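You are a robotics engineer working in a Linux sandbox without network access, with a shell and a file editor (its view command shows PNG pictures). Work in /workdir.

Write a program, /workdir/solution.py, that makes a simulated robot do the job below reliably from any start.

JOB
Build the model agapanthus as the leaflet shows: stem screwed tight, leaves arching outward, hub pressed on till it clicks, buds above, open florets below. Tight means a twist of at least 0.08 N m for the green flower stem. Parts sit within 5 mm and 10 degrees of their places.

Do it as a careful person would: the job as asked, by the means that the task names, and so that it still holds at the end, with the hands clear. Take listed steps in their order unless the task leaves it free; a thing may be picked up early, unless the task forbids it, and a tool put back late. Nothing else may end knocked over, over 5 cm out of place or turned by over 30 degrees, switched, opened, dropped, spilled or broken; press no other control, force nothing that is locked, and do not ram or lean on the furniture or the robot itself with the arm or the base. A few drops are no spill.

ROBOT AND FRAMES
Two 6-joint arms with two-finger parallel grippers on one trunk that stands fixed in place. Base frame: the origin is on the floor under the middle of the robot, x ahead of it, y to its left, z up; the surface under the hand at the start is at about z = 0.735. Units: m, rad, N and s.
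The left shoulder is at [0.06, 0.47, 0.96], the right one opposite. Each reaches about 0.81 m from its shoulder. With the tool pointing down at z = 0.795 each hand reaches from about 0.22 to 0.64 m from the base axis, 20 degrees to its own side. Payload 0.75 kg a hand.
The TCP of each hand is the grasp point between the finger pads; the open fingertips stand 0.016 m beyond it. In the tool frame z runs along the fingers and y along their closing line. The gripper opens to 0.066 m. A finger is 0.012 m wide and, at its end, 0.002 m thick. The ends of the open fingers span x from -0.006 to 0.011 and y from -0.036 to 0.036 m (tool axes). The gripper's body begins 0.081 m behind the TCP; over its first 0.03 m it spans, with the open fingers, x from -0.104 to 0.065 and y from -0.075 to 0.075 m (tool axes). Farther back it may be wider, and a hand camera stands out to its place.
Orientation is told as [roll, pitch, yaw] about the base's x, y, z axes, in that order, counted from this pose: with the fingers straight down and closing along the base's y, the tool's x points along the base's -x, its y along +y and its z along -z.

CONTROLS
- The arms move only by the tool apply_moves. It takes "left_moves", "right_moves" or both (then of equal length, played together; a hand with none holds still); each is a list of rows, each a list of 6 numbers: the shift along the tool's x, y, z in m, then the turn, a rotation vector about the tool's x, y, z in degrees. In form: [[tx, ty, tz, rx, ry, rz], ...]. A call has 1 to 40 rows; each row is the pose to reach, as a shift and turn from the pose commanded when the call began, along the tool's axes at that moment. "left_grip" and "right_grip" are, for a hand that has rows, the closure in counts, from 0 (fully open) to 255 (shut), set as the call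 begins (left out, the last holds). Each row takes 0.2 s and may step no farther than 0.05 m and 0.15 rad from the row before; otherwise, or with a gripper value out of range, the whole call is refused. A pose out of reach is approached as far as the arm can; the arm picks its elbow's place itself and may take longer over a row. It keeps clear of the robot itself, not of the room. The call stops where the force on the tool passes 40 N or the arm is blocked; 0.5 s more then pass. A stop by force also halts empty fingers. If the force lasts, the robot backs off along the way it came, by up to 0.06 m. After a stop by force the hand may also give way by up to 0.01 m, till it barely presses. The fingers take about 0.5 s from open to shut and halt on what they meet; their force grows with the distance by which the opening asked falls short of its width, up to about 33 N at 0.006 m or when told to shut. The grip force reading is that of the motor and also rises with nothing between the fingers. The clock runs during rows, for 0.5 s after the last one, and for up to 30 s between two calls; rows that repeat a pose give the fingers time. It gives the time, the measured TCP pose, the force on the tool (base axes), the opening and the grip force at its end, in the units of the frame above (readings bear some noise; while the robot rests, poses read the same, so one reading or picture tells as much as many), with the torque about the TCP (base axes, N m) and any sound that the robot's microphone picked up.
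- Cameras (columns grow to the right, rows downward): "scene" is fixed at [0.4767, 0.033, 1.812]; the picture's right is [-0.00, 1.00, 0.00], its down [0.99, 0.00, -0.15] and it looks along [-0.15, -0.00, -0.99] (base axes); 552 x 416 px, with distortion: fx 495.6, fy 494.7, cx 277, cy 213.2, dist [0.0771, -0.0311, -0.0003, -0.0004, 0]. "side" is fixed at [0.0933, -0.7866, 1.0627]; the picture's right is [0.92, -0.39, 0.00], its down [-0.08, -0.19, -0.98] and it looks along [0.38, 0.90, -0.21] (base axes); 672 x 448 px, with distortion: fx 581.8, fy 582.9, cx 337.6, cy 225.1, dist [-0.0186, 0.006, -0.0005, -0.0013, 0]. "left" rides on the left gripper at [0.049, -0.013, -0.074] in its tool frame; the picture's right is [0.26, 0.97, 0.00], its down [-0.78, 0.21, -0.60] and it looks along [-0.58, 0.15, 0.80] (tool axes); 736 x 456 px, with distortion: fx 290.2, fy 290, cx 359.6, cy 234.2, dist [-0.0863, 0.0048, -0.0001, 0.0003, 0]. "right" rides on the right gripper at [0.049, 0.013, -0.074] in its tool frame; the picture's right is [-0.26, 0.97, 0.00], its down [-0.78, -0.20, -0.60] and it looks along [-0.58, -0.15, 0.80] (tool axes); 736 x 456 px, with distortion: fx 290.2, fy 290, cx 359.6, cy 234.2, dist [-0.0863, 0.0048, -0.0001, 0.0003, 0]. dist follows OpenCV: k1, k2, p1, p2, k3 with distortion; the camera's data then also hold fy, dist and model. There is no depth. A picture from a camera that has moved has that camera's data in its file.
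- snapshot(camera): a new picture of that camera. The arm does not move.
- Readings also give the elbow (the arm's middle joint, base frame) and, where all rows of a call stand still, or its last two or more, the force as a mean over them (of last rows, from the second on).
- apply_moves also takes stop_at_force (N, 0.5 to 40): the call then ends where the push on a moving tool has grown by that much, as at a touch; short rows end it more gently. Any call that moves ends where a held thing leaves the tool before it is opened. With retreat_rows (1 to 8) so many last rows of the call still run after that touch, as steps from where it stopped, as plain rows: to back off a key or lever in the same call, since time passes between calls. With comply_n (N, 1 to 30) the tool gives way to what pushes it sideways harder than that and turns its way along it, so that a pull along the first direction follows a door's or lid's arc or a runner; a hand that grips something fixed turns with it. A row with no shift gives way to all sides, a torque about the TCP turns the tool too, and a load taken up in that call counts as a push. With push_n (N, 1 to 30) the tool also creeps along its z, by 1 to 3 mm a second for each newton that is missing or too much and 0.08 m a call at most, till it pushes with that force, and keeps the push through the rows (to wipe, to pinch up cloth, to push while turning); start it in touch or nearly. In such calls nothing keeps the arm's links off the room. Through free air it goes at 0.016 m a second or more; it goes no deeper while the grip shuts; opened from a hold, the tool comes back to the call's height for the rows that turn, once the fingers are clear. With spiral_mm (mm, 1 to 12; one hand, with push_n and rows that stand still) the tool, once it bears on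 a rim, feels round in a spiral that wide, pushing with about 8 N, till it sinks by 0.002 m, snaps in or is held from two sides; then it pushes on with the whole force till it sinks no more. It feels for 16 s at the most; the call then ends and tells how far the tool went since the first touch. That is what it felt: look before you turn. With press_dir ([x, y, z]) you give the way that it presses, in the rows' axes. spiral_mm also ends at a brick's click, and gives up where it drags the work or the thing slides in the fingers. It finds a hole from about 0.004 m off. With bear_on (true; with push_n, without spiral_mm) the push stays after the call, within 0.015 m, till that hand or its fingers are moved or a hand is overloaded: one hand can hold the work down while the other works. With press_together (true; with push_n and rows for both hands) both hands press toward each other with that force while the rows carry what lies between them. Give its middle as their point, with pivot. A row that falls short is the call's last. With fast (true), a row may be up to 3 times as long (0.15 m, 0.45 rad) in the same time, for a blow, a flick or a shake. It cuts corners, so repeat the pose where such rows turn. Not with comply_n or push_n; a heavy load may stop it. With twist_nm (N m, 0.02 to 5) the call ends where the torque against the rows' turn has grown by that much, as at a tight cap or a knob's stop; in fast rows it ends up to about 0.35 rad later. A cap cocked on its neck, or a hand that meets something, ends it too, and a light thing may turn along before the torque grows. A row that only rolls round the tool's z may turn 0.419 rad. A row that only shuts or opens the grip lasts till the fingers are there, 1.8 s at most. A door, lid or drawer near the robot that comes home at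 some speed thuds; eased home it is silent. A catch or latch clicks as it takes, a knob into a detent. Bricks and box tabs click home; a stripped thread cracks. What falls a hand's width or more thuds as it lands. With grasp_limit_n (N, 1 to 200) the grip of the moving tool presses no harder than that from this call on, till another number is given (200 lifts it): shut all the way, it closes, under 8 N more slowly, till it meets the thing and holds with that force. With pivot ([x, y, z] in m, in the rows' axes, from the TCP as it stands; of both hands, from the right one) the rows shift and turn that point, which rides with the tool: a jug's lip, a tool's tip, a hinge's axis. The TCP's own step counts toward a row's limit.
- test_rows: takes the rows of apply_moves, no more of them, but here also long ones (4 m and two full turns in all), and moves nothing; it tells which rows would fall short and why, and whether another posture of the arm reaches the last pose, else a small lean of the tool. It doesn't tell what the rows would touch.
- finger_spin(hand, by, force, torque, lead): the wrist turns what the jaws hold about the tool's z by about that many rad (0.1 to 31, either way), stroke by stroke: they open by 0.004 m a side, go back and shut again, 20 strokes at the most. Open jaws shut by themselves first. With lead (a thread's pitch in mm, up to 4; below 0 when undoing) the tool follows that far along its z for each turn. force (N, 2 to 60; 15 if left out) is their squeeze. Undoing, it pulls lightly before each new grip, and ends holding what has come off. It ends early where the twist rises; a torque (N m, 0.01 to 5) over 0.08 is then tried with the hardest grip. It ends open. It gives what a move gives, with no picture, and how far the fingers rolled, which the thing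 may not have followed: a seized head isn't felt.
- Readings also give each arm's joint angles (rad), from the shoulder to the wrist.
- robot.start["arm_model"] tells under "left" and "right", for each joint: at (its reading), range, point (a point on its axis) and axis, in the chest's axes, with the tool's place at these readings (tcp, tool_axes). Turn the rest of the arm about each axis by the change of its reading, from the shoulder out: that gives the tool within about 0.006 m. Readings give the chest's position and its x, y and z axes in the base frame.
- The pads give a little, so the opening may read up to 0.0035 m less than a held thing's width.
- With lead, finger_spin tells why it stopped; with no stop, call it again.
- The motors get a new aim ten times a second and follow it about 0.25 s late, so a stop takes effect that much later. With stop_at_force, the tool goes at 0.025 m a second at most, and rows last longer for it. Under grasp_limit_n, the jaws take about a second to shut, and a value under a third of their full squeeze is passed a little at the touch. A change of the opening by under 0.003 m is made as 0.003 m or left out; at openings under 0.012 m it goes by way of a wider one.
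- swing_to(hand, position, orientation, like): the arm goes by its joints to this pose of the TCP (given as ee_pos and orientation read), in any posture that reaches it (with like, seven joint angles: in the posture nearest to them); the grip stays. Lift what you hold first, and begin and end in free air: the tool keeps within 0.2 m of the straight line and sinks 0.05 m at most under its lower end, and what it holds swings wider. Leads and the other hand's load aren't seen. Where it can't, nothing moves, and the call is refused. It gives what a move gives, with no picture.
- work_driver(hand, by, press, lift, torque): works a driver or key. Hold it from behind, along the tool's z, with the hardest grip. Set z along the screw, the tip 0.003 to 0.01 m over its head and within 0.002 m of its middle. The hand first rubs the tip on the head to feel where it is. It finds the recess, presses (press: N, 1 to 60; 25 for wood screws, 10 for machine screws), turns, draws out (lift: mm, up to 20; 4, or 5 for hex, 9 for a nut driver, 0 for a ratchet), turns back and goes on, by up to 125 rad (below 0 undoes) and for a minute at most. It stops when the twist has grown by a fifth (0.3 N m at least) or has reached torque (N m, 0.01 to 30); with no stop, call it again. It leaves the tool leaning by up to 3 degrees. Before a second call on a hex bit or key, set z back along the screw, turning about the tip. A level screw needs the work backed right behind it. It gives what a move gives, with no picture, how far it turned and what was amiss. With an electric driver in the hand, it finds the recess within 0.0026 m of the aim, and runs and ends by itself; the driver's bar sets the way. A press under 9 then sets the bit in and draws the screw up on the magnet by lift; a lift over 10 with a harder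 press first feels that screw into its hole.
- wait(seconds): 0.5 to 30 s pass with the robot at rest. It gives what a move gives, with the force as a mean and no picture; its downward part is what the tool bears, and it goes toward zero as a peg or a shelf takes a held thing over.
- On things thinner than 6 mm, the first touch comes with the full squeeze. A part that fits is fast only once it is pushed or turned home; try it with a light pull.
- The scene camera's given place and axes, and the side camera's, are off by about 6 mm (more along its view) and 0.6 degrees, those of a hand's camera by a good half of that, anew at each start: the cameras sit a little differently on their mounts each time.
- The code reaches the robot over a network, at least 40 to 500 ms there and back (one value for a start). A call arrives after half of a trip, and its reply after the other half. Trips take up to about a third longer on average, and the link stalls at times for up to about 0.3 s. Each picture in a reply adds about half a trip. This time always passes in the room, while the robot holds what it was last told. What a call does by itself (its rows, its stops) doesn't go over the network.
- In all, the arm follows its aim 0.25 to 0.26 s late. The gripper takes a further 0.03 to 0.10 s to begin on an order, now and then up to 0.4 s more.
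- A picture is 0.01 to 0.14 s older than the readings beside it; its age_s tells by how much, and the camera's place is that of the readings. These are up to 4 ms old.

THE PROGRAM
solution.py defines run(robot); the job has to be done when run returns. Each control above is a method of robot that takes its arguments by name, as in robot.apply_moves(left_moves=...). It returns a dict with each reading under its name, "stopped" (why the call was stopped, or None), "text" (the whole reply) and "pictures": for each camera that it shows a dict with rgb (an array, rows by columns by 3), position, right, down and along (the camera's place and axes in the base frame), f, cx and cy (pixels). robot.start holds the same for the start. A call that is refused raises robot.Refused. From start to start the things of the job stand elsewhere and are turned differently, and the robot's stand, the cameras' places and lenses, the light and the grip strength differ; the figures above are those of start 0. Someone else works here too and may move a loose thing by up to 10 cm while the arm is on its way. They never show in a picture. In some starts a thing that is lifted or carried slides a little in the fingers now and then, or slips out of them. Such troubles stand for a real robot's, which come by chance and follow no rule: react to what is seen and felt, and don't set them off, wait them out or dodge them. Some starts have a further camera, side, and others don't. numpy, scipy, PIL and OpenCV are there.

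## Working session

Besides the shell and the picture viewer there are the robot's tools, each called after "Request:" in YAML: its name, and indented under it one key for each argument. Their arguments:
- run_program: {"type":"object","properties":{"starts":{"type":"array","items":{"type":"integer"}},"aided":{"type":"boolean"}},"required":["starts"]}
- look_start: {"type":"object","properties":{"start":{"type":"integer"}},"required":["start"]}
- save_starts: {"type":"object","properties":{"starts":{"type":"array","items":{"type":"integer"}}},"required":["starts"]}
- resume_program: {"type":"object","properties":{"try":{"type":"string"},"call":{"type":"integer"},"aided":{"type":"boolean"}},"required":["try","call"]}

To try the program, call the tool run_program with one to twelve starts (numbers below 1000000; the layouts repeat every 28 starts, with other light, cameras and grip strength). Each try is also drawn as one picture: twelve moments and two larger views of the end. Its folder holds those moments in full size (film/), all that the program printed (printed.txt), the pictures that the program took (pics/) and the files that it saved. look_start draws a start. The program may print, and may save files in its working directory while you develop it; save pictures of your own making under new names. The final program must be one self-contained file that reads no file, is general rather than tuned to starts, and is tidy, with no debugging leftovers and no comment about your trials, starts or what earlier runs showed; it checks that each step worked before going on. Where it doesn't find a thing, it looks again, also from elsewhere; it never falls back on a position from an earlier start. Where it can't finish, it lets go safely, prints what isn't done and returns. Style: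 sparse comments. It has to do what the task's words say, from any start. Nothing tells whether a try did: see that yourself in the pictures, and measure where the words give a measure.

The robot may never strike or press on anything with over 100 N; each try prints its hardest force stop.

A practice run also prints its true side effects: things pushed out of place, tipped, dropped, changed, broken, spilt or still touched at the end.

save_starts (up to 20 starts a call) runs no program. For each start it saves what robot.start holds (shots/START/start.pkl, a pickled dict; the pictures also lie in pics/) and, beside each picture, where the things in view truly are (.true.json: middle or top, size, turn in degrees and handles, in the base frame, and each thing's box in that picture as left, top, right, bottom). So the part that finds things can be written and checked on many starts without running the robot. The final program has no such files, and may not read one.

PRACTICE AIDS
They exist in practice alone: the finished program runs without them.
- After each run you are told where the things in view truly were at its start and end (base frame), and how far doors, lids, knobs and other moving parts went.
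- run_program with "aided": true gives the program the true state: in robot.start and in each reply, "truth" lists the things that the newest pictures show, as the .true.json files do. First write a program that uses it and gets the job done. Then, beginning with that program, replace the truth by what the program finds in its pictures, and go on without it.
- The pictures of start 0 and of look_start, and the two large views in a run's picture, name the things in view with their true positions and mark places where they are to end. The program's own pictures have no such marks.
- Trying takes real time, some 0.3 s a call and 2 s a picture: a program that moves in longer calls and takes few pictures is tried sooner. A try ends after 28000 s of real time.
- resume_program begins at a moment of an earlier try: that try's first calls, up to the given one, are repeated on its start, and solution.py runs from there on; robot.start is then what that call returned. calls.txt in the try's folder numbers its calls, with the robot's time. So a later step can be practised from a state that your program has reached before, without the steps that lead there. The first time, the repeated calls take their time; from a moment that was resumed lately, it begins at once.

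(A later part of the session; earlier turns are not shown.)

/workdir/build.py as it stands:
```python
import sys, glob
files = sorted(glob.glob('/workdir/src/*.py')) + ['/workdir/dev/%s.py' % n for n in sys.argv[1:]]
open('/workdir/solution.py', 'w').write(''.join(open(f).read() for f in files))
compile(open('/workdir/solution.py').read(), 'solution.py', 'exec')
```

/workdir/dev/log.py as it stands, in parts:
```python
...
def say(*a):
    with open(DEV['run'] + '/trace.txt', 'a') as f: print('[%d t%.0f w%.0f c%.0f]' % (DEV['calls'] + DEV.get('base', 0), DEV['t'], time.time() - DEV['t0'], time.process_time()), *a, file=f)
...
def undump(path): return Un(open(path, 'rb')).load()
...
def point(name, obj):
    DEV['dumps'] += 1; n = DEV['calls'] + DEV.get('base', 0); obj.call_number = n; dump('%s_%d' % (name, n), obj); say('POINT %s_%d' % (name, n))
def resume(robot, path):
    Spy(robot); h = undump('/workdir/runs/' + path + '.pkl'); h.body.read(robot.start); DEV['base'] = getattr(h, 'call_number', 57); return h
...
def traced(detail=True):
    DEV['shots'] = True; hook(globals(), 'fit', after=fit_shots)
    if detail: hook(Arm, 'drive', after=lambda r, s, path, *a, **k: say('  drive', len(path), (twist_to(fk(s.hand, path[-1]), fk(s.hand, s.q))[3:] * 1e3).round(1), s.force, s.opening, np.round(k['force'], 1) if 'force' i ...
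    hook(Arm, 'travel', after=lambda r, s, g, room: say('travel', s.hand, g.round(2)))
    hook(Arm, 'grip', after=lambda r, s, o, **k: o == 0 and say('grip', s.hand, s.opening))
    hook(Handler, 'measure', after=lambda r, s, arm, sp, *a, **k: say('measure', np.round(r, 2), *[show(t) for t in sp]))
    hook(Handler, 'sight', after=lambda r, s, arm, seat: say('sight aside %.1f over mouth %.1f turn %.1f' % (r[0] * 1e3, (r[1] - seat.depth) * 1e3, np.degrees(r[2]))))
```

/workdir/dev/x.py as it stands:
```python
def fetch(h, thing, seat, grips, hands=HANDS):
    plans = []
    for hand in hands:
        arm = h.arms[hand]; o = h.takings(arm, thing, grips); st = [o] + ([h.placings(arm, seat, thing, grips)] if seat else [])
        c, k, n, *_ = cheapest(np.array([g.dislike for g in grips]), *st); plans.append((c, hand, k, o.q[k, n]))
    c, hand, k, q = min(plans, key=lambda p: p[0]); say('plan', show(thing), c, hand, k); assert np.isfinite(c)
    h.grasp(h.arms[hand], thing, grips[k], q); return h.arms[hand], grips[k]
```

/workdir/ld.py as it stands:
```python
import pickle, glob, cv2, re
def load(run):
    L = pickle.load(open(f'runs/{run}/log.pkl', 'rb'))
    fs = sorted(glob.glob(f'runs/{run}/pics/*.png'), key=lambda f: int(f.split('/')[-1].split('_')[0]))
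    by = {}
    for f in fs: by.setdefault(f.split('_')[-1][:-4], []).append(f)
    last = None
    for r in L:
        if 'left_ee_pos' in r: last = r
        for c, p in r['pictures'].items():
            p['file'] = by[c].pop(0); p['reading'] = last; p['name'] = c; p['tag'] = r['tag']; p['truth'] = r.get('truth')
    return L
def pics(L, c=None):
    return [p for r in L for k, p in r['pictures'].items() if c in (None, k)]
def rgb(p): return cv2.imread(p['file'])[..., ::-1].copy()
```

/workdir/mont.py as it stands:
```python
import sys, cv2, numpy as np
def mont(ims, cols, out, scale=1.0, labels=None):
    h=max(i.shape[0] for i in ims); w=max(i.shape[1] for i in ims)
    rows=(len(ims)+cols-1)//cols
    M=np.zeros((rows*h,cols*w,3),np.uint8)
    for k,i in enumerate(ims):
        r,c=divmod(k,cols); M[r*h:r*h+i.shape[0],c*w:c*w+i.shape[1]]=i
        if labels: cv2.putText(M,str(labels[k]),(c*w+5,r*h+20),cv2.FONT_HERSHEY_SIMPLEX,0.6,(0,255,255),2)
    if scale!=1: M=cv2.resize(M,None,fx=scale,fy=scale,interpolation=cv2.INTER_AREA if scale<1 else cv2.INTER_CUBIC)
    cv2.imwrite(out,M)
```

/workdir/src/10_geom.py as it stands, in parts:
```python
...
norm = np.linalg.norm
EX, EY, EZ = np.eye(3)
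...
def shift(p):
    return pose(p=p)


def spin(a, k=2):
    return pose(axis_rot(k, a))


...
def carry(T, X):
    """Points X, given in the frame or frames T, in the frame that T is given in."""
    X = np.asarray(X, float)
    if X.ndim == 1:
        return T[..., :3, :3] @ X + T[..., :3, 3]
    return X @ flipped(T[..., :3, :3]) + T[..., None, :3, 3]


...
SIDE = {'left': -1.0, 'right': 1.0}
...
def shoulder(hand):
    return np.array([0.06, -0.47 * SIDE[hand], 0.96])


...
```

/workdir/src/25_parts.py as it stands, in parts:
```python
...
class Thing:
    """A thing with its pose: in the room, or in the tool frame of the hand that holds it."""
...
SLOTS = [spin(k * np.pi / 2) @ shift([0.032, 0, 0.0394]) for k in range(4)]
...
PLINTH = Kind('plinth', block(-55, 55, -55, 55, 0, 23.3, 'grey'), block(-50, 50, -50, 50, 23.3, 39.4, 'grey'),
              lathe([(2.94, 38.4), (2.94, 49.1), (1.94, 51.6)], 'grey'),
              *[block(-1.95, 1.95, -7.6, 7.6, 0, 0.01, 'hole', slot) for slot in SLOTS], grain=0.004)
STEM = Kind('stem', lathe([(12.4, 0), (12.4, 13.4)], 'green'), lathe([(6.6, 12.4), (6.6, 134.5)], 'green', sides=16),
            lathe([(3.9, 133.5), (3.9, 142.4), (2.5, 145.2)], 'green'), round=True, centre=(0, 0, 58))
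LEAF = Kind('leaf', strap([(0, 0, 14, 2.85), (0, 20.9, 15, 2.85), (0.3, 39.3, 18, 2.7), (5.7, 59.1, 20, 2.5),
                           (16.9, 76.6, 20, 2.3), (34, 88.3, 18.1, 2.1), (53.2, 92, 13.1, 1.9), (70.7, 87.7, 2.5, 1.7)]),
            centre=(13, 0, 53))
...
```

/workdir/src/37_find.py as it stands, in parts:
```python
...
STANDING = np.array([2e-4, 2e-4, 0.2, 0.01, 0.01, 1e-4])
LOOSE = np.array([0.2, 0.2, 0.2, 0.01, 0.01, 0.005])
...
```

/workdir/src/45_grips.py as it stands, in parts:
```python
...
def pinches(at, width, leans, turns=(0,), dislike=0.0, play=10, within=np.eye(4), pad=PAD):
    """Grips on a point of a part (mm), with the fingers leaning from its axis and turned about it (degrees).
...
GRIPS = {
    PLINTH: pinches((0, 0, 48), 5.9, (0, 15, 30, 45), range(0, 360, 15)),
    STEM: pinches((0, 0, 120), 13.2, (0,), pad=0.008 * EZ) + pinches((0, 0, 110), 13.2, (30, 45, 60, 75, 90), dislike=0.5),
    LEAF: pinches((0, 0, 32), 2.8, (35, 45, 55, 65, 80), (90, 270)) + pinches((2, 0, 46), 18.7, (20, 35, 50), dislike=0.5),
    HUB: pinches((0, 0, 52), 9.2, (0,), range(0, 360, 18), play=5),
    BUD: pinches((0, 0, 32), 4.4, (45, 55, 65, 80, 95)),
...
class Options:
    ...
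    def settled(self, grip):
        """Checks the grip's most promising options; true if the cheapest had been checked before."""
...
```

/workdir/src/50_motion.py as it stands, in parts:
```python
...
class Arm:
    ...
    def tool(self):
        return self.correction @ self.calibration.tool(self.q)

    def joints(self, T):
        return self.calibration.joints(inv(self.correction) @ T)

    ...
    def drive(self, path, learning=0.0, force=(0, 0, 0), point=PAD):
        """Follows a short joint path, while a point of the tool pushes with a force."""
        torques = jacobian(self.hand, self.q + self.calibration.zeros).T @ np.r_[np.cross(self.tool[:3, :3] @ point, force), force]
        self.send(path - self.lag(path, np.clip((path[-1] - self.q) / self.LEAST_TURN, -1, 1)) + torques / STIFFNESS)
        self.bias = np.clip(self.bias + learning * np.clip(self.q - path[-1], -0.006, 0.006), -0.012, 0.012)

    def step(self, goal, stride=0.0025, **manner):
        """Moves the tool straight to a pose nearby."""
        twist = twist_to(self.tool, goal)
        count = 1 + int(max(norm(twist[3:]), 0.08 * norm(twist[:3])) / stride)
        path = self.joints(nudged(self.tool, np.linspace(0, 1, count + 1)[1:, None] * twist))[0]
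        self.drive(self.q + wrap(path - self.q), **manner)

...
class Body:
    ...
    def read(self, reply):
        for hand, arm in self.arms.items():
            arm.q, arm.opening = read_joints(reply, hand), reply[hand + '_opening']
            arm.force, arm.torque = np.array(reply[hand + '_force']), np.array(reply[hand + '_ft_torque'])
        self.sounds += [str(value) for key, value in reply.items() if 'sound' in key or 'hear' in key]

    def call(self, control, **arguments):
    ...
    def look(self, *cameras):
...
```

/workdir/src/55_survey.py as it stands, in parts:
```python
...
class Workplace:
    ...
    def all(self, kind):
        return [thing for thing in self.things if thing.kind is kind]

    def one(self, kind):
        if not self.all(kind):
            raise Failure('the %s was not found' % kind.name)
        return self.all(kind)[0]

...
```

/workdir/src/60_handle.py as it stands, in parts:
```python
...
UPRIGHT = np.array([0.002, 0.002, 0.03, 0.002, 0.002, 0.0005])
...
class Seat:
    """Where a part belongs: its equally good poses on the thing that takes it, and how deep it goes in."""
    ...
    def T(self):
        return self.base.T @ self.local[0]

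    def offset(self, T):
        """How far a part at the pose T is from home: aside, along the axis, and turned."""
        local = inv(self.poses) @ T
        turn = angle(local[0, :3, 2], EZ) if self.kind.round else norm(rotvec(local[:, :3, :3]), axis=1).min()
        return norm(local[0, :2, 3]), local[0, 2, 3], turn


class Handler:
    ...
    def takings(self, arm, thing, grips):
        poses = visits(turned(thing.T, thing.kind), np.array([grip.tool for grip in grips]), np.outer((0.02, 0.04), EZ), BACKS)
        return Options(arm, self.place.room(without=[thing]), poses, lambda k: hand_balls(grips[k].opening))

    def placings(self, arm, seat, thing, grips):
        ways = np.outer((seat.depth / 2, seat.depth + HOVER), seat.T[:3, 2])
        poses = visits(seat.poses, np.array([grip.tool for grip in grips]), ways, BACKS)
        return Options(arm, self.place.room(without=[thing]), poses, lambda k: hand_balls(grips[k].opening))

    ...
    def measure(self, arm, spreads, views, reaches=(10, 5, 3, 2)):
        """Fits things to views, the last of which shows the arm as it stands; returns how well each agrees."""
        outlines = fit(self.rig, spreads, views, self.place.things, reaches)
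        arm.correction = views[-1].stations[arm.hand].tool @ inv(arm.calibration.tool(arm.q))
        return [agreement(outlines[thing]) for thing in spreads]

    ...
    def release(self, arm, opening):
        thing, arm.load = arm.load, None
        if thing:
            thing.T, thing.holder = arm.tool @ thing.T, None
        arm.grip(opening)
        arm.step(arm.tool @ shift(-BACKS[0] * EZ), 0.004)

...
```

Request:
resume_program:
  try: "015_start0"
  call: 126
  aided: true

```text
start 0: the program crashed; ended at 517 s after 32 calls; force stops 0; side effects: none; picture: runs/016_start0/film.png
truly, at the start (base frame, m): stone plinth middle [0.5, 0.041, 0.761], turned -113.0 degrees; strap leaf middle [0.375, -0.302, 0.786], turned -90.0 degrees; strap leaf middle [0.425, -0.302, 0.786], turned -90.0 degrees; strap leaf middle [0.475, -0.302, 0.786], turned -90.0 degrees; strap leaf middle [0.525, -0.302, 0.786], turned -90.0 degrees; purple bud middle [0.388, 0.398, 0.778], turned -88.0 degrees; purple bud middle [0.389, 0.333, 0.778], turned -88.0 degrees; purple bud middle [0.391, 0.268, 0.778], turned -88.0 degrees; purple bud middle [0.393, 0.203, 0.778], turned -88.0 degrees; purple bud middle [0.458, 0.4, 0.778], turned -88.0 degrees; purple bud middle [0.459, 0.335, 0.778], turned -88.0 degrees; open blue floret middle [0.321, 0.105, 0.745], turned 54.0 degrees; open blue floret middle [0.264, 0.162, 0.739], turned 114.0 degrees; open blue floret middle [0.414, 0.444, 0.745], turned 82.0 degrees; open blue floret middle [0.569, 0.178, 0.745], turned -66.0 degrees; open blue floret middle [0.573, 0.242, 0.745], turned 173.0 degrees
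truly, at the end (base frame, m): stone plinth middle [0.398, 0.027, 0.761], turned -113.0 degrees; strap leaf middle [0.375, -0.302, 0.786], turned -90.0 degrees; strap leaf middle [0.425, -0.302, 0.786], turned -90.0 degrees; strap leaf middle [0.475, -0.302, 0.786], turned -90.0 degrees; strap leaf middle [0.525, -0.302, 0.786], turned -90.0 degrees; purple bud middle [0.388, 0.398, 0.778], turned -88.0 degrees; purple bud middle [0.389, 0.333, 0.778], turned -88.0 degrees; purple bud middle [0.391, 0.268, 0.778], turned -88.0 degrees; purple bud middle [0.393, 0.203, 0.778], turned -88.0 degrees; purple bud middle [0.458, 0.4, 0.778], turned -88.0 degrees; purple bud middle [0.459, 0.335, 0.778], turned -88.0 degrees; open blue floret middle [0.321, 0.105, 0.745], turned 54.0 degrees; open blue floret middle [0.264, 0.162, 0.739], turned 114.0 degrees; open blue floret middle [0.414, 0.444, 0.745], turned 82.0 degrees; open blue floret middle [0.569, 0.178, 0.745], turned -66.0 degrees; open blue floret middle [0.573, 0.242, 0.745], turned 173.0 degrees
rce: 20.2
left_joint angles: [0.908, 0.85, 0.0, 0.742, 0.023, 1.592, -2.59]
left_elbow: [0.223, 0.2609, 1.1131]
right_ee_pos: [0.3809, -0.5188, 1.1295]
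right_orientation: [0.002, -0.394, -0.152]
right_force: [-1.2, -0.6, -0.2]
right_ft_torque: [-0.01, 0.0, 0.02]
right_opening: 0.0229
right_gripper_force: 0.0
right_joint angles: [-0.152, -0.351, 0.0, 1.749, 0.002, 1.351, 0.0]
right_elbow: [0.013, -0.4629, 1.2621]
chest position: [0.0001, -0.0, 0.96]
chest axes: [[1.0, 0.0, -0.0001], [0.0, 1.0, 0.0], [0.0001, 0.0, 1.0]]
fingers rolled: 0.07
strokes: 3
stopped: the arm has no room for the strokes
Traceback (most recent call last):
  File "solution.py", line 1765, in run
    arm, grip = fetch(h, leaf, seats[0], GRIPS[LEAF]); h.lift(arm, leaf)
                ~~~~~^^^^^^^^^^^^^^^^^^^^^^^^^^^^^^^^
  File "solution.py", line 1751, in fetch
    c, hand, k, q = min(plans, key=lambda p: p[0]); say('plan', show(thing), c, hand, k); assert np.isfinite(c)
                                                                                                 ~~~~~~~~~~~^^^
AssertionError
```

```bash
cd /workdir && grep -v drive runs/016_start0/trace.txt | cut -c1-330
```

```text
[126 t0 w41 c1] plan stem [402.8  25.3 780.3] z[-0.    0.01  1.  ] yaw 8 0.7511721032001009 left 0
[127 t199 w44 c1] travel right [-0.15 -0.35  1.75  0.    1.35  0.  ]
[129 t207 w50 c2] travel left [0.91 0.83 0.66 0.   1.66 0.04]
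[130 t207 w51 c2] measure [0.93] stem [402.3  25.9 780.1] z[0. 0. 1.] yaw 8
[132 t209 w53 c2] measure [0.96] stem [402.5  26.  779.9] z[0. 0. 1.] yaw 8
[136 t214 w57 c2] grip left 0.0118
[136 t214 w57 c2] POINT gripped_136
[137 t230 w72 c2] finger_spin {'fingers rolled': 3.002, 'strokes': 3}
[138 t230 w73 c2] measure [0.95 0.81] stem [402.7  25.9 779.3] z[ 0. -0.  1.] yaw 8 plinth [402.8  25.7 736.1] z[-0.  0.  1.] yaw 69
[138 t230 w73 c2] [0.     0.0038 0.0064] [ 0.9   0.81  0.81  0.02  1.52 -0.87] 0.02 [-3.1  4.1 -1.5] [-0.05 -0.11  0.  ] [-0.0006 -0.0005  0.0082]
[139 t247 w88 c2] finger_spin {'fingers rolled': 3.002, 'strokes': 3}
[140 t247 w89 c2] measure [0.95 0.94] stem [402.1  25.7 779.3] z[-0.01  0.    1.  ] yaw 8 plinth [402.   25.5 736.1] z[-0.  0.  1.] yaw 68
[140 t247 w89 c2] [0.0001 0.0038 0.0064] [ 0.9   0.83  0.8   0.03  1.53 -1.77] 0.0211 [-0.4  0.  -1. ] [ 0.08  0.05 -0.02] [-0.0028  0.0003  0.0035]
[141 t283 w119 c2] finger_spin {'stopped': 'the arm has no room for the strokes', 'fingers rolled': 2.164, 'strokes': 5}
[142 t283 w121 c2] measure [0.96 0.96] stem [401.   24.9 779.9] z[-0.    0.01  1.  ] yaw 8 plinth [400.9  24.8 736. ] z[-0.  0.  1.] yaw 67
[142 t283 w121 c2] [0.0002 0.0044 0.0032] [ 0.91  0.83  0.81  0.02  1.52 -2.62] 0.0118 [ 1.9 -2.5  0.8] [0.23 0.04 0.05] [-0.     -0.0004  0.0005]
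[143 t320 w152 c2] finger_spin {'stopped': 'the arm has no room for the strokes', 'fingers rolled': 2.653, 'strokes': 5}
[144 t320 w153 c2] measure [0.95 0.96] stem [400.9  25.  779.2] z[-0.  0.  1.] yaw 8 plinth [400.8  24.9 736.1] z[-0.  0.  1.] yaw 67
[144 t320 w153 c2] [0.0001 0.0037 0.0047] [ 0.91  0.83  0.8   0.02  1.52 -2.61] 0.0122 [-0.5 -0.4  0.2] [ 0.07 -0.02  0.03] [-0.0003 -0.0003 -0.0026]
[145 t343 w174 c2] finger_spin {'fingers rolled': 3.002, 'strokes': 3}
[146 t343 w175 c2] measure [0.95 0.96] stem [400.6  25.2 778.7] z[-0.  0.  1.] yaw 8 plinth [400.5  25.  736. ] z[-0.  0.  1.] yaw 67
[146 t343 w175 c2] [0.0001 0.0033 0.0048] [ 0.91  0.84  0.81  0.02  1.52 -2.46] 0.02 [ 1.5 -2.4  0. ] [0.13 0.04 0.  ] [-0.0006 -0.0003 -0.0032]
[147 t397 w217 c2] finger_spin {'fingers rolled': 3.002, 'strokes': 5}
[148 t397 w218 c2] measure [0.96 0.95] stem [400.6  24.8 778.4] z[-0.  0.  1.] yaw 8 plinth [400.4  24.6 735.9] z[0. 0. 1.] yaw 67
[148 t397 w218 c2] [0.0002 0.0031 0.0037] [ 0.91  0.84  0.79  0.02  1.53 -2.31] 0.0411 [ 2.2 -4.2  0.5] [ 0.09  0.07 -0.01] [-0.0011 -0.0001 -0.0016]
[149 t420 w238 c2] finger_spin {'fingers rolled': 3.002, 'strokes': 3}
[150 t420 w239 c2] measure [0.95 0.96] stem [400.6  25.  777.3] z[-0.01  0.    1.  ] yaw 8 plinth [400.5  24.9 735.8] z[0. 0. 1.] yaw 67
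[150 t420 w239 c2] [0.0002 0.0021 0.0066] [ 0.91  0.84  0.78  0.02  1.54 -2.17] 0.02 [ 3.2 -4.   0.7] [0.07 0.06 0.04] [-0.001  -0.0003  0.0004]
[151 t444 w259 c2] finger_spin {'fingers rolled': 3.002, 'strokes': 3}
[152 t444 w260 c3] measure [0.94 0.96] stem [400.5  25.2 776.7] z[-0.01  0.    1.  ] yaw 8 plinth [400.3  25.1 735.9] z[0. 0. 1.] yaw 67
[152 t444 w260 c3] [0.0001 0.0014 0.0064] [ 0.91  0.85  0.76  0.03  1.56 -2.01] 0.02 [-1.3  2.2 -2.3] [-0.07  0.01  0.06] [-0.0007 -0.0007  0.0065]
[153 t487 w293 c3] finger_spin {'fingers rolled': 3.002, 'strokes': 4}
[154 t487 w294 c3] measure [0.94 0.96] stem [400.5  25.1 776.2] z[-0.01  0.    1.  ] yaw 8 plinth [400.5  25.  735.8] z[0. 0. 1.] yaw 67
[154 t487 w294 c3] [0.     0.001  0.0082] [ 0.91  0.85  0.74  0.03  1.59 -2.4 ] 0.04 [ 0.2 -0.3 -1. ] [ 0.04 -0.02  0.01] [-0.0017 -0.0003  0.0126]
[155 t513 w315 c3] finger_spin {'stopped': 'the arm has no room for the strokes', 'fingers rolled': 0.07, 'strokes': 3}
[156 t513 w316 c3] measure [0.93 0.97] stem [400.4  25.  776.8] z[-0.  0.  1.] yaw 8 plinth [400.3  25.  735.8] z[0. 0. 1.] yaw 67
[156 t513 w316 c3] [0.0001 0.0016 0.0039] [ 0.91  0.85  0.74  0.02  1.59 -2.59] 0.0118 [0.3 0.  0.1] [ 0.12 -0.03 -0.01] [-0.0002 -0.0005  0.0097]
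[158 t517 w318 c3] POINT screwed_158
[158 t517 w318 c3] plan leaf [ 376.7 -270.7  740.2] z[ 0. -0.  1.] yaw -90 inf left 0
```

```bash
cd /workdir
cat >> off.py <<'E'
exec(compile(open('dev/log.py').read(), 'dev/log.py', 'exec'))
def state(p): return undump('runs/' + p + '.pkl')
E
cat > t17.py <<'E'
from off import *
h=state('016_start0/d/screwed_158'); w=h.place; p=w.one(PLINTH); arm=h.arms['right']
seats = sorted([Seat('leaf', LEAF, p, T @ shift(-0.019 * EZ), 0.019) for T in SLOTS], key=lambda s: -norm(s.T[:3, 3] - shoulder('right')))
names=[];G=[]
for at,wd,leans,turns in (((0,0,32),2.8,(-65,-45,35,45,65,80),(90,270)),((2.5,0,47),2.8,(-65,-45,45,65,90),(90,270)),((2,0,46),18.7,(-50,-35,-20,0,20,35,50,70,90),(0,180))):
    for l in leans:
        for t in turns: G+=pinches(at,wd,(l,),(t,)); names.append((at[2],l,t))
def full(o):
    out=[]
    for k in range(len(G)):
        kin=np.isfinite(o.costs[k].min())
        while not o.settled(k): pass
        out.append('%4.1f'%o.costs[k].min() if np.isfinite(o.costs[k].min()) else ' hit' if kin else '  - ')
    return out
C=[full(h.takings(arm,l,G)) for l in w.all(LEAF)]+[['|']*len(G)]
for s in seats: C.append(full(h.placings(arm,s,None,G))); w.things.append(Thing(LEAF,s.T))
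for k,n in enumerate(names): print('%-16s'%(n,),*[c[k] for c in C])
E
python t17.py
```

```text
(32, -65, 90)     hit  hit  hit  hit |   -   hit   -    - 
(32, -65, 270)     -    -    -    -  |   -    -   hit   - 
(32, -45, 90)     hit  hit  hit  hit |   -    -    -   hit
(32, -45, 270)    hit   -    -    -  |   -    -    -    - 
(32, 35, 90)      hit  hit   -    -  |   -    -   hit   - 
(32, 35, 270)     0.8  hit  hit  hit |   -   hit   -   hit
(32, 45, 90)      hit   -    -    -  |   -    -    -    - 
(32, 45, 270)     1.2  hit  hit  hit |   -    -    -   hit
(32, 65, 90)       -    -    -    -  |   -    -   1.3   - 
(32, 65, 270)      -    -    -    -  |   -   1.0   -    - 
(32, 80, 90)       -    -    -    -  |   -    -   hit   - 
(32, 80, 270)      -    -    -    -  |   -   hit   -    - 
(47, -65, 90)     hit  hit  hit  hit |   -   0.7   -    - 
(47, -65, 270)     -    -    -    -  |   -    -   0.9   - 
(47, -45, 90)     hit  hit  hit  hit |   -    -    -   hit
(47, -45, 270)    hit   -    -    -  |   -    -    -    - 
(47, 45, 90)      hit   -    -    -  |   -    -    -    - 
(47, 45, 270)     0.7  hit  hit  hit |   -   1.5   -   hit
(47, 65, 90)       -    -    -    -  |   -    -   0.8   - 
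(47, 65, 270)      -    -    -    -  |   -   0.5   -    - 
(47, 90, 90)       -    -    -    -  |   -    -    -    - 
(47, 90, 270)     hit   -    -    -  |   -   hit   -    - 
(46, -50, 0)      0.1  hit  hit   -  |   -    -    -    - 
(46, -50, 180)    hit  hit  hit  hit |   -    -    -    - 
(46, -35, 0)      0.1  0.1  0.1  0.5 |  hit   -    -    - 
(46, -35, 180)    hit  hit  hit  hit |   -    -    -   1.0
(46, -20, 0)      0.1  0.1  0.1  0.1 |   -    -    -    - 
(46, -20, 180)    hit  hit  hit  hit |   -    -    -    - 
(46, 0, 0)        0.5  0.5  0.4  0.4 |   -    -    -   hit
(46, 0, 180)      1.2  1.4  1.2  1.1 |   -    -    -    - 
(46, 20, 0)       hit  hit  hit  hit |   -    -    -   1.2
(46, 20, 180)     0.3  0.3  0.3  0.3 |  hit   -    -    - 
(46, 35, 0)       hit  hit  hit  hit |   -    -    -   0.7
(46, 35, 180)     0.3  0.3  0.3  0.6 |  hit   -    -    - 
(46, 50, 0)       hit  hit  hit  hit |   -    -    -    - 
(46, 50, 180)     0.4  0.3  0.8   -  |   -    -    -    - 
(46, 70, 0)       hit  hit  hit  hit |   -    -    -   0.9
(46, 70, 180)      -    -    -    -  |  0.8   -    -    - 
(46, 90, 0)       hit  hit  hit   -  |   -    -    -   1.9
(46, 90, 180)      -    -    -    -  |  hit   -    -    - 
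```

```bash
cd /workdir && cat > dev/p2.py <<'E'
def run(robot):
    h = resume(robot, '015_start0/d/stood_126'); body = h.body; w = h.place; p = w.one(PLINTH); traced()
    seat = h.x[0]; s = w.one(STEM)
    arm, grip = fetch(h, s, None, GRIPS[STEM][:1]); side = SIDE[arm.hand]
    def roll(by, sink=0, **k):
        goal = arm.joints(shift(carry(s.T, (0.12 - sink) * EZ) - carry(arm.tool, 0.008 * EZ)) @ arm.tool)[0]; goal[5] = arm.q[5] + side * by
        arm.drive(np.linspace(arm.q, goal, 2 + int(abs(by) / 0.14))[1:], **k)
    tight = False
    for k in range(8):
        arm.grip(grip.opening); roll(-2.8 - side * arm.q[5]); arm.grip(0, grasp_limit_n=15)
        for j in range(4):
            roll(1.4, 0.0003 * (j + 1)); tw = arm.torque @ arm.tool[:3, 2]; say('twist', round(tw, 3), round(side * (arm.aim[5] - arm.q[5]) * 10.4, 3))
            if abs(tw) > 0.14: tight = True; break
        h.measure(arm, {s: LOOSE, p: UPRIGHT}, body.look(arm.hand), (30, 15, 8, 4, 2)); say(np.round(seat.offset(s.T), 4))
        if tight: break
    r = body.call('wait', seconds=1); say('after', arm.torque)
    arm.grip(grip.opening); roll(-0.8 - side * arm.q[5]); arm.grip(0, grasp_limit_n=200); T = arm.tool
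    for j in range(3): roll(0.2, force=5 * EZ); say('twist', arm.torque)
    h.measure(arm, {p: STANDING}, body.look(arm.hand), (4, 2))
    p.T = p.T @ spin(-0.6); h.measure(arm, {p: STANDING}, body.look(arm.hand), (30, 15, 8, 4, 2))
    arm.step(arm.tool); h.release(arm, grip.opening); point('screwed', h)
E
python build.py log x p2
```

```text
(no output)
```

Request:
resume_program:
  try: "015_start0"
  call: 126
  aided: true

```text
start 0: the program crashed; ended at 324 s after 54 calls; force stops 0; side effects: model stem is still touched; picture: runs/017_start0/film.png
truly, at the start (base frame, m): stone plinth middle [0.5, 0.041, 0.761], turned -113.0 degrees; strap leaf middle [0.375, -0.302, 0.786], turned -90.0 degrees; strap leaf middle [0.425, -0.302, 0.786], turned -90.0 degrees; strap leaf middle [0.475, -0.302, 0.786], turned -90.0 degrees; strap leaf middle [0.525, -0.302, 0.786], turned -90.0 degrees; purple bud middle [0.388, 0.398, 0.778], turned -88.0 degrees; purple bud middle [0.389, 0.333, 0.778], turned -88.0 degrees; purple bud middle [0.391, 0.268, 0.778], turned -88.0 degrees; purple bud middle [0.393, 0.203, 0.778], turned -88.0 degrees; purple bud middle [0.458, 0.4, 0.778], turned -88.0 degrees; purple bud middle [0.459, 0.335, 0.778], turned -88.0 degrees; open blue floret middle [0.321, 0.105, 0.745], turned 54.0 degrees; open blue floret middle [0.264, 0.162, 0.739], turned 114.0 degrees; open blue floret middle [0.414, 0.444, 0.745], turned 82.0 degrees; open blue floret middle [0.569, 0.178, 0.745], turned -66.0 degrees; open blue floret middle [0.573, 0.242, 0.745], turned 173.0 degrees
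truly, at the end (base frame, m): stone plinth middle [0.405, 0.03, 0.766], turned -119.0 degrees; strap leaf middle [0.375, -0.302, 0.786], turned -90.0 degrees; strap leaf middle [0.425, -0.302, 0.786], turned -90.0 degrees; strap leaf middle [0.475, -0.302, 0.786], turned -90.0 degrees; strap leaf middle [0.525, -0.302, 0.786], turned -90.0 degrees; purple bud middle [0.388, 0.398, 0.778], turned -88.0 degrees; purple bud middle [0.389, 0.333, 0.778], turned -88.0 degrees; purple bud middle [0.391, 0.268, 0.778], turned -88.0 degrees; purple bud middle [0.393, 0.203, 0.778], turned -88.0 degrees; purple bud middle [0.458, 0.4, 0.778], turned -88.0 degrees; purple bud middle [0.459, 0.335, 0.778], turned -88.0 degrees; open blue floret middle [0.321, 0.105, 0.745], turned 54.0 degrees; open blue floret middle [0.264, 0.162, 0.739], turned 114.0 degrees; open blue floret middle [0.414, 0.444, 0.745], turned 82.0 degrees; open blue floret middle [0.569, 0.178, 0.745], turned -66.0 degrees; open blue floret middle [0.573, 0.242, 0.745], turned 173.0 degrees
Traceback (most recent call last):
  File "solution.py", line 1764, in run
    roll(1.4, 0.0003 * (j + 1)); tw = arm.torque @ arm.tool[:3, 2]; say('twist', round(tw, 3), round(side * (arm.aim[5] - arm.q[5]) * 10.4, 3))
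    ~~~~^^^^^^^^^^^^^^^^^^^^^^^
  File "solution.py", line 1759, in roll
    arm.drive(np.linspace(arm.q, goal, 2 + int(abs(by) / 0.14))[1:], **k)
    ~~~~~~~~~^^^^^^^^^^^^^^^^^^^^^^^^^^^^^^^^^^^^^^^^^^^^^^^^^^^^^^^^^^^^
  File "solution.py", line 1714, in f
    r = old(*a, **k)
  File "solution.py", line 1307, in drive
    self.send(path - self.lag(path, np.clip((path[-1] - self.q) / self.LEAST_TURN, -1, 1)) + torques / STIFFNESS)
    ~~~~~~~~~^^^^^^^^^^^^^^^^^^^^^^^^^^^^^^^^^^^^^^^^^^^^^^^^^^^^^^^^^^^^^^^^^^^^^^^^^^^^^^^^^^^^^^^^^^^^^^^^^^^^
  File "solution.py", line 1277, in send
    raise Failure('the %s arm stopped: %s' % (self.hand, trouble))
<run_path>.Failure: the left arm stopped: stopped in row 10 (left hand): the held thing left the tool; the commanded pose is now the measured one
```

```bash
cd /workdir && grep -v "drive\|grip" runs/017_start0/trace.txt | cut -c1-150 | sed 's/ w[0-9]* c[0-9]*//' | tail -42; grep drive runs/017_start0/trace.txt | tail -12
```

```text
[126 t0] plan stem [402.8  25.3 780.3] z[-0.    0.01  1.  ] yaw 8 0.7511721032001009 left 0
[127 t199] travel right [-0.15 -0.35  1.75  0.    1.35  0.  ]
[129 t207] travel left [0.91 0.83 0.66 0.   1.66 0.04]
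[130 t207] measure [0.94] stem [402.7  26.1 780.1] z[0. 0. 1.] yaw 8
[133 t210] measure [0.96] stem [402.8  26.1 779.9] z[0. 0. 1.] yaw 8
[142 t226] twist -0.019 0.092
[143 t228] twist -0.042 0.058
[144 t231] twist -0.028 0.109
[145 t234] twist -0.012 0.058
[146 t234] measure [0.95 0.86] stem [402.9  25.2 779.5] z[-0.  0.  1.] yaw 8 plinth [403.   25.5 736.2] z[-0.  0.  1.] yaw 68
[146 t234] [0.0004 0.0039 0.0028]
[150 t248] twist 0.002 0.099
[151 t251] twist -0.049 0.052
[152 t253] twist -0.031 0.07
[153 t256] twist -0.003 0.098
[154 t256] measure [0.94 0.97] stem [403.   26.6 778.9] z[-0.  0.  1.] yaw 9 plinth [403.1  26.7 735.7] z[-0.  0.  1.] yaw 66
[154 t256] [0.0001 0.0038 0.0035]
[159 t271] twist -0.029 0.13
[160 t273] twist 0.001 0.051
[161 t276] twist 0.002 0.076
[162 t278] twist -0.01 0.093
[163 t278] measure [0.92 0.98] stem [402.8  26.8 778. ] z[-0.01  0.01  1.  ] yaw 9 plinth [403.   27.  735.5] z[-0. -0.  1.] yaw 66
[163 t278] [0.0001 0.0032 0.0073]
[168 t293] twist -0.019 0.086
[169 t296] twist -0.058 0.074
[170 t299] twist -0.019 0.076
[171 t301] twist -0.051 0.093
[172 t301] measure [0.93 0.98] stem [403.1  26.7 777.1] z[-0.  0.  1.] yaw 9 plinth [403.3  26.9 735.2] z[-0.01 -0.    1.  ] yaw 66
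[172 t301] [0.0001 0.0025 0.0077]
[177 t316] twist -0.079 0.107
[178 t318] twist -0.01 0.039
[179 t322] twist -0.048 0.129
[180 t324] apply_moves {'stopped': 'stopped in row 10 (left hand): the held thing left the tool; the commanded pose is now the measured one', 
[160 t273 w72 c2]   drive 10 [-0.1  1.5  2.6] [-2.3  2.1  9.5] 0.0122 
[161 t276 w75 c2]   drive 10 [1.5 1.  2.8] [-2.1  5.9  6.9] 0.0122 
[162 t278 w78 c2]   drive 10 [0.4 0.9 2.8] [-1.7  3.5 -0.2] 0.0122 
[166 t289 w86 c2]   drive 40 [-0.9 -1.  -0.1] [ 1.9 -2.2 -1. ] 0.0229 
[168 t293 w91 c2]   drive 10 [-0.   0.3  0.5] [ 3.7 -4.6  6.3] 0.0122 
[169 t296 w94 c2]   drive 10 [0.6 0.7 0.1] [ 1.6 -1.4  8.1] 0.0122 
[170 t299 w97 c2]   drive 10 [0.8 0.7 0.1] [-1.2  2.5  1. ] 0.0122 
[171 t301 w100 c2]   drive 10 [0.7 0.7 0.2] [-1.   3.   1.3] 0.0122 
[175 t312 w108 c2]   drive 40 [ 0.6 -2.1  0.2] [-0.2  0.8  0.8] 0.0233 
[177 t316 w113 c2]   drive 10 [-2.8 -1.3  0.4] [ 2.3 -5.   1.3] 0.0115 
[178 t318 w117 c2]   drive 10 [3.9 4.2 1.1] [-5.2 11.4  0.5] 0.0115 
[179 t322 w121 c2]   drive 10 [8.5 5.4 0.7] [ 1.4  6.4 -0.8] 0.0111 
```

```bash
cd /workdir; ls; wc -l src/*.py dev/*.py
```

```text
base.py
build.py
cal13.pkl
dev
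ed.py
fitkin.py
fits.py
kin.py
last.py
ld.py
mont.py
off.py
p1.py
par_new.pkl
pics
plot.py
probe_common.py
runs
sfit.py
sfm.py
shapes0.py
shots
solution.py
src
start0
t1.py
t10.py
t11.py
t12.py
t13.py
t14.py
t15.py
t16.py
t17.py
t2.py
t3.py
t4.py
t5.py
t6.py
t7.py
t8.py
t9.py
tab.py
v
  225 src/10_geom.py
  107 src/20_shapes.py
  106 src/25_parts.py
  244 src/30_views.py
  151 src/35_fit.py
  197 src/37_find.py
  102 src/40_plan.py
   72 src/45_grips.py
  174 src/50_motion.py
  119 src/55_survey.py
  163 src/60_handle.py
   85 dev/log.py
   21 dev/p2.py
   21 dev/p3.py
    7 dev/x.py
 1794 total
```

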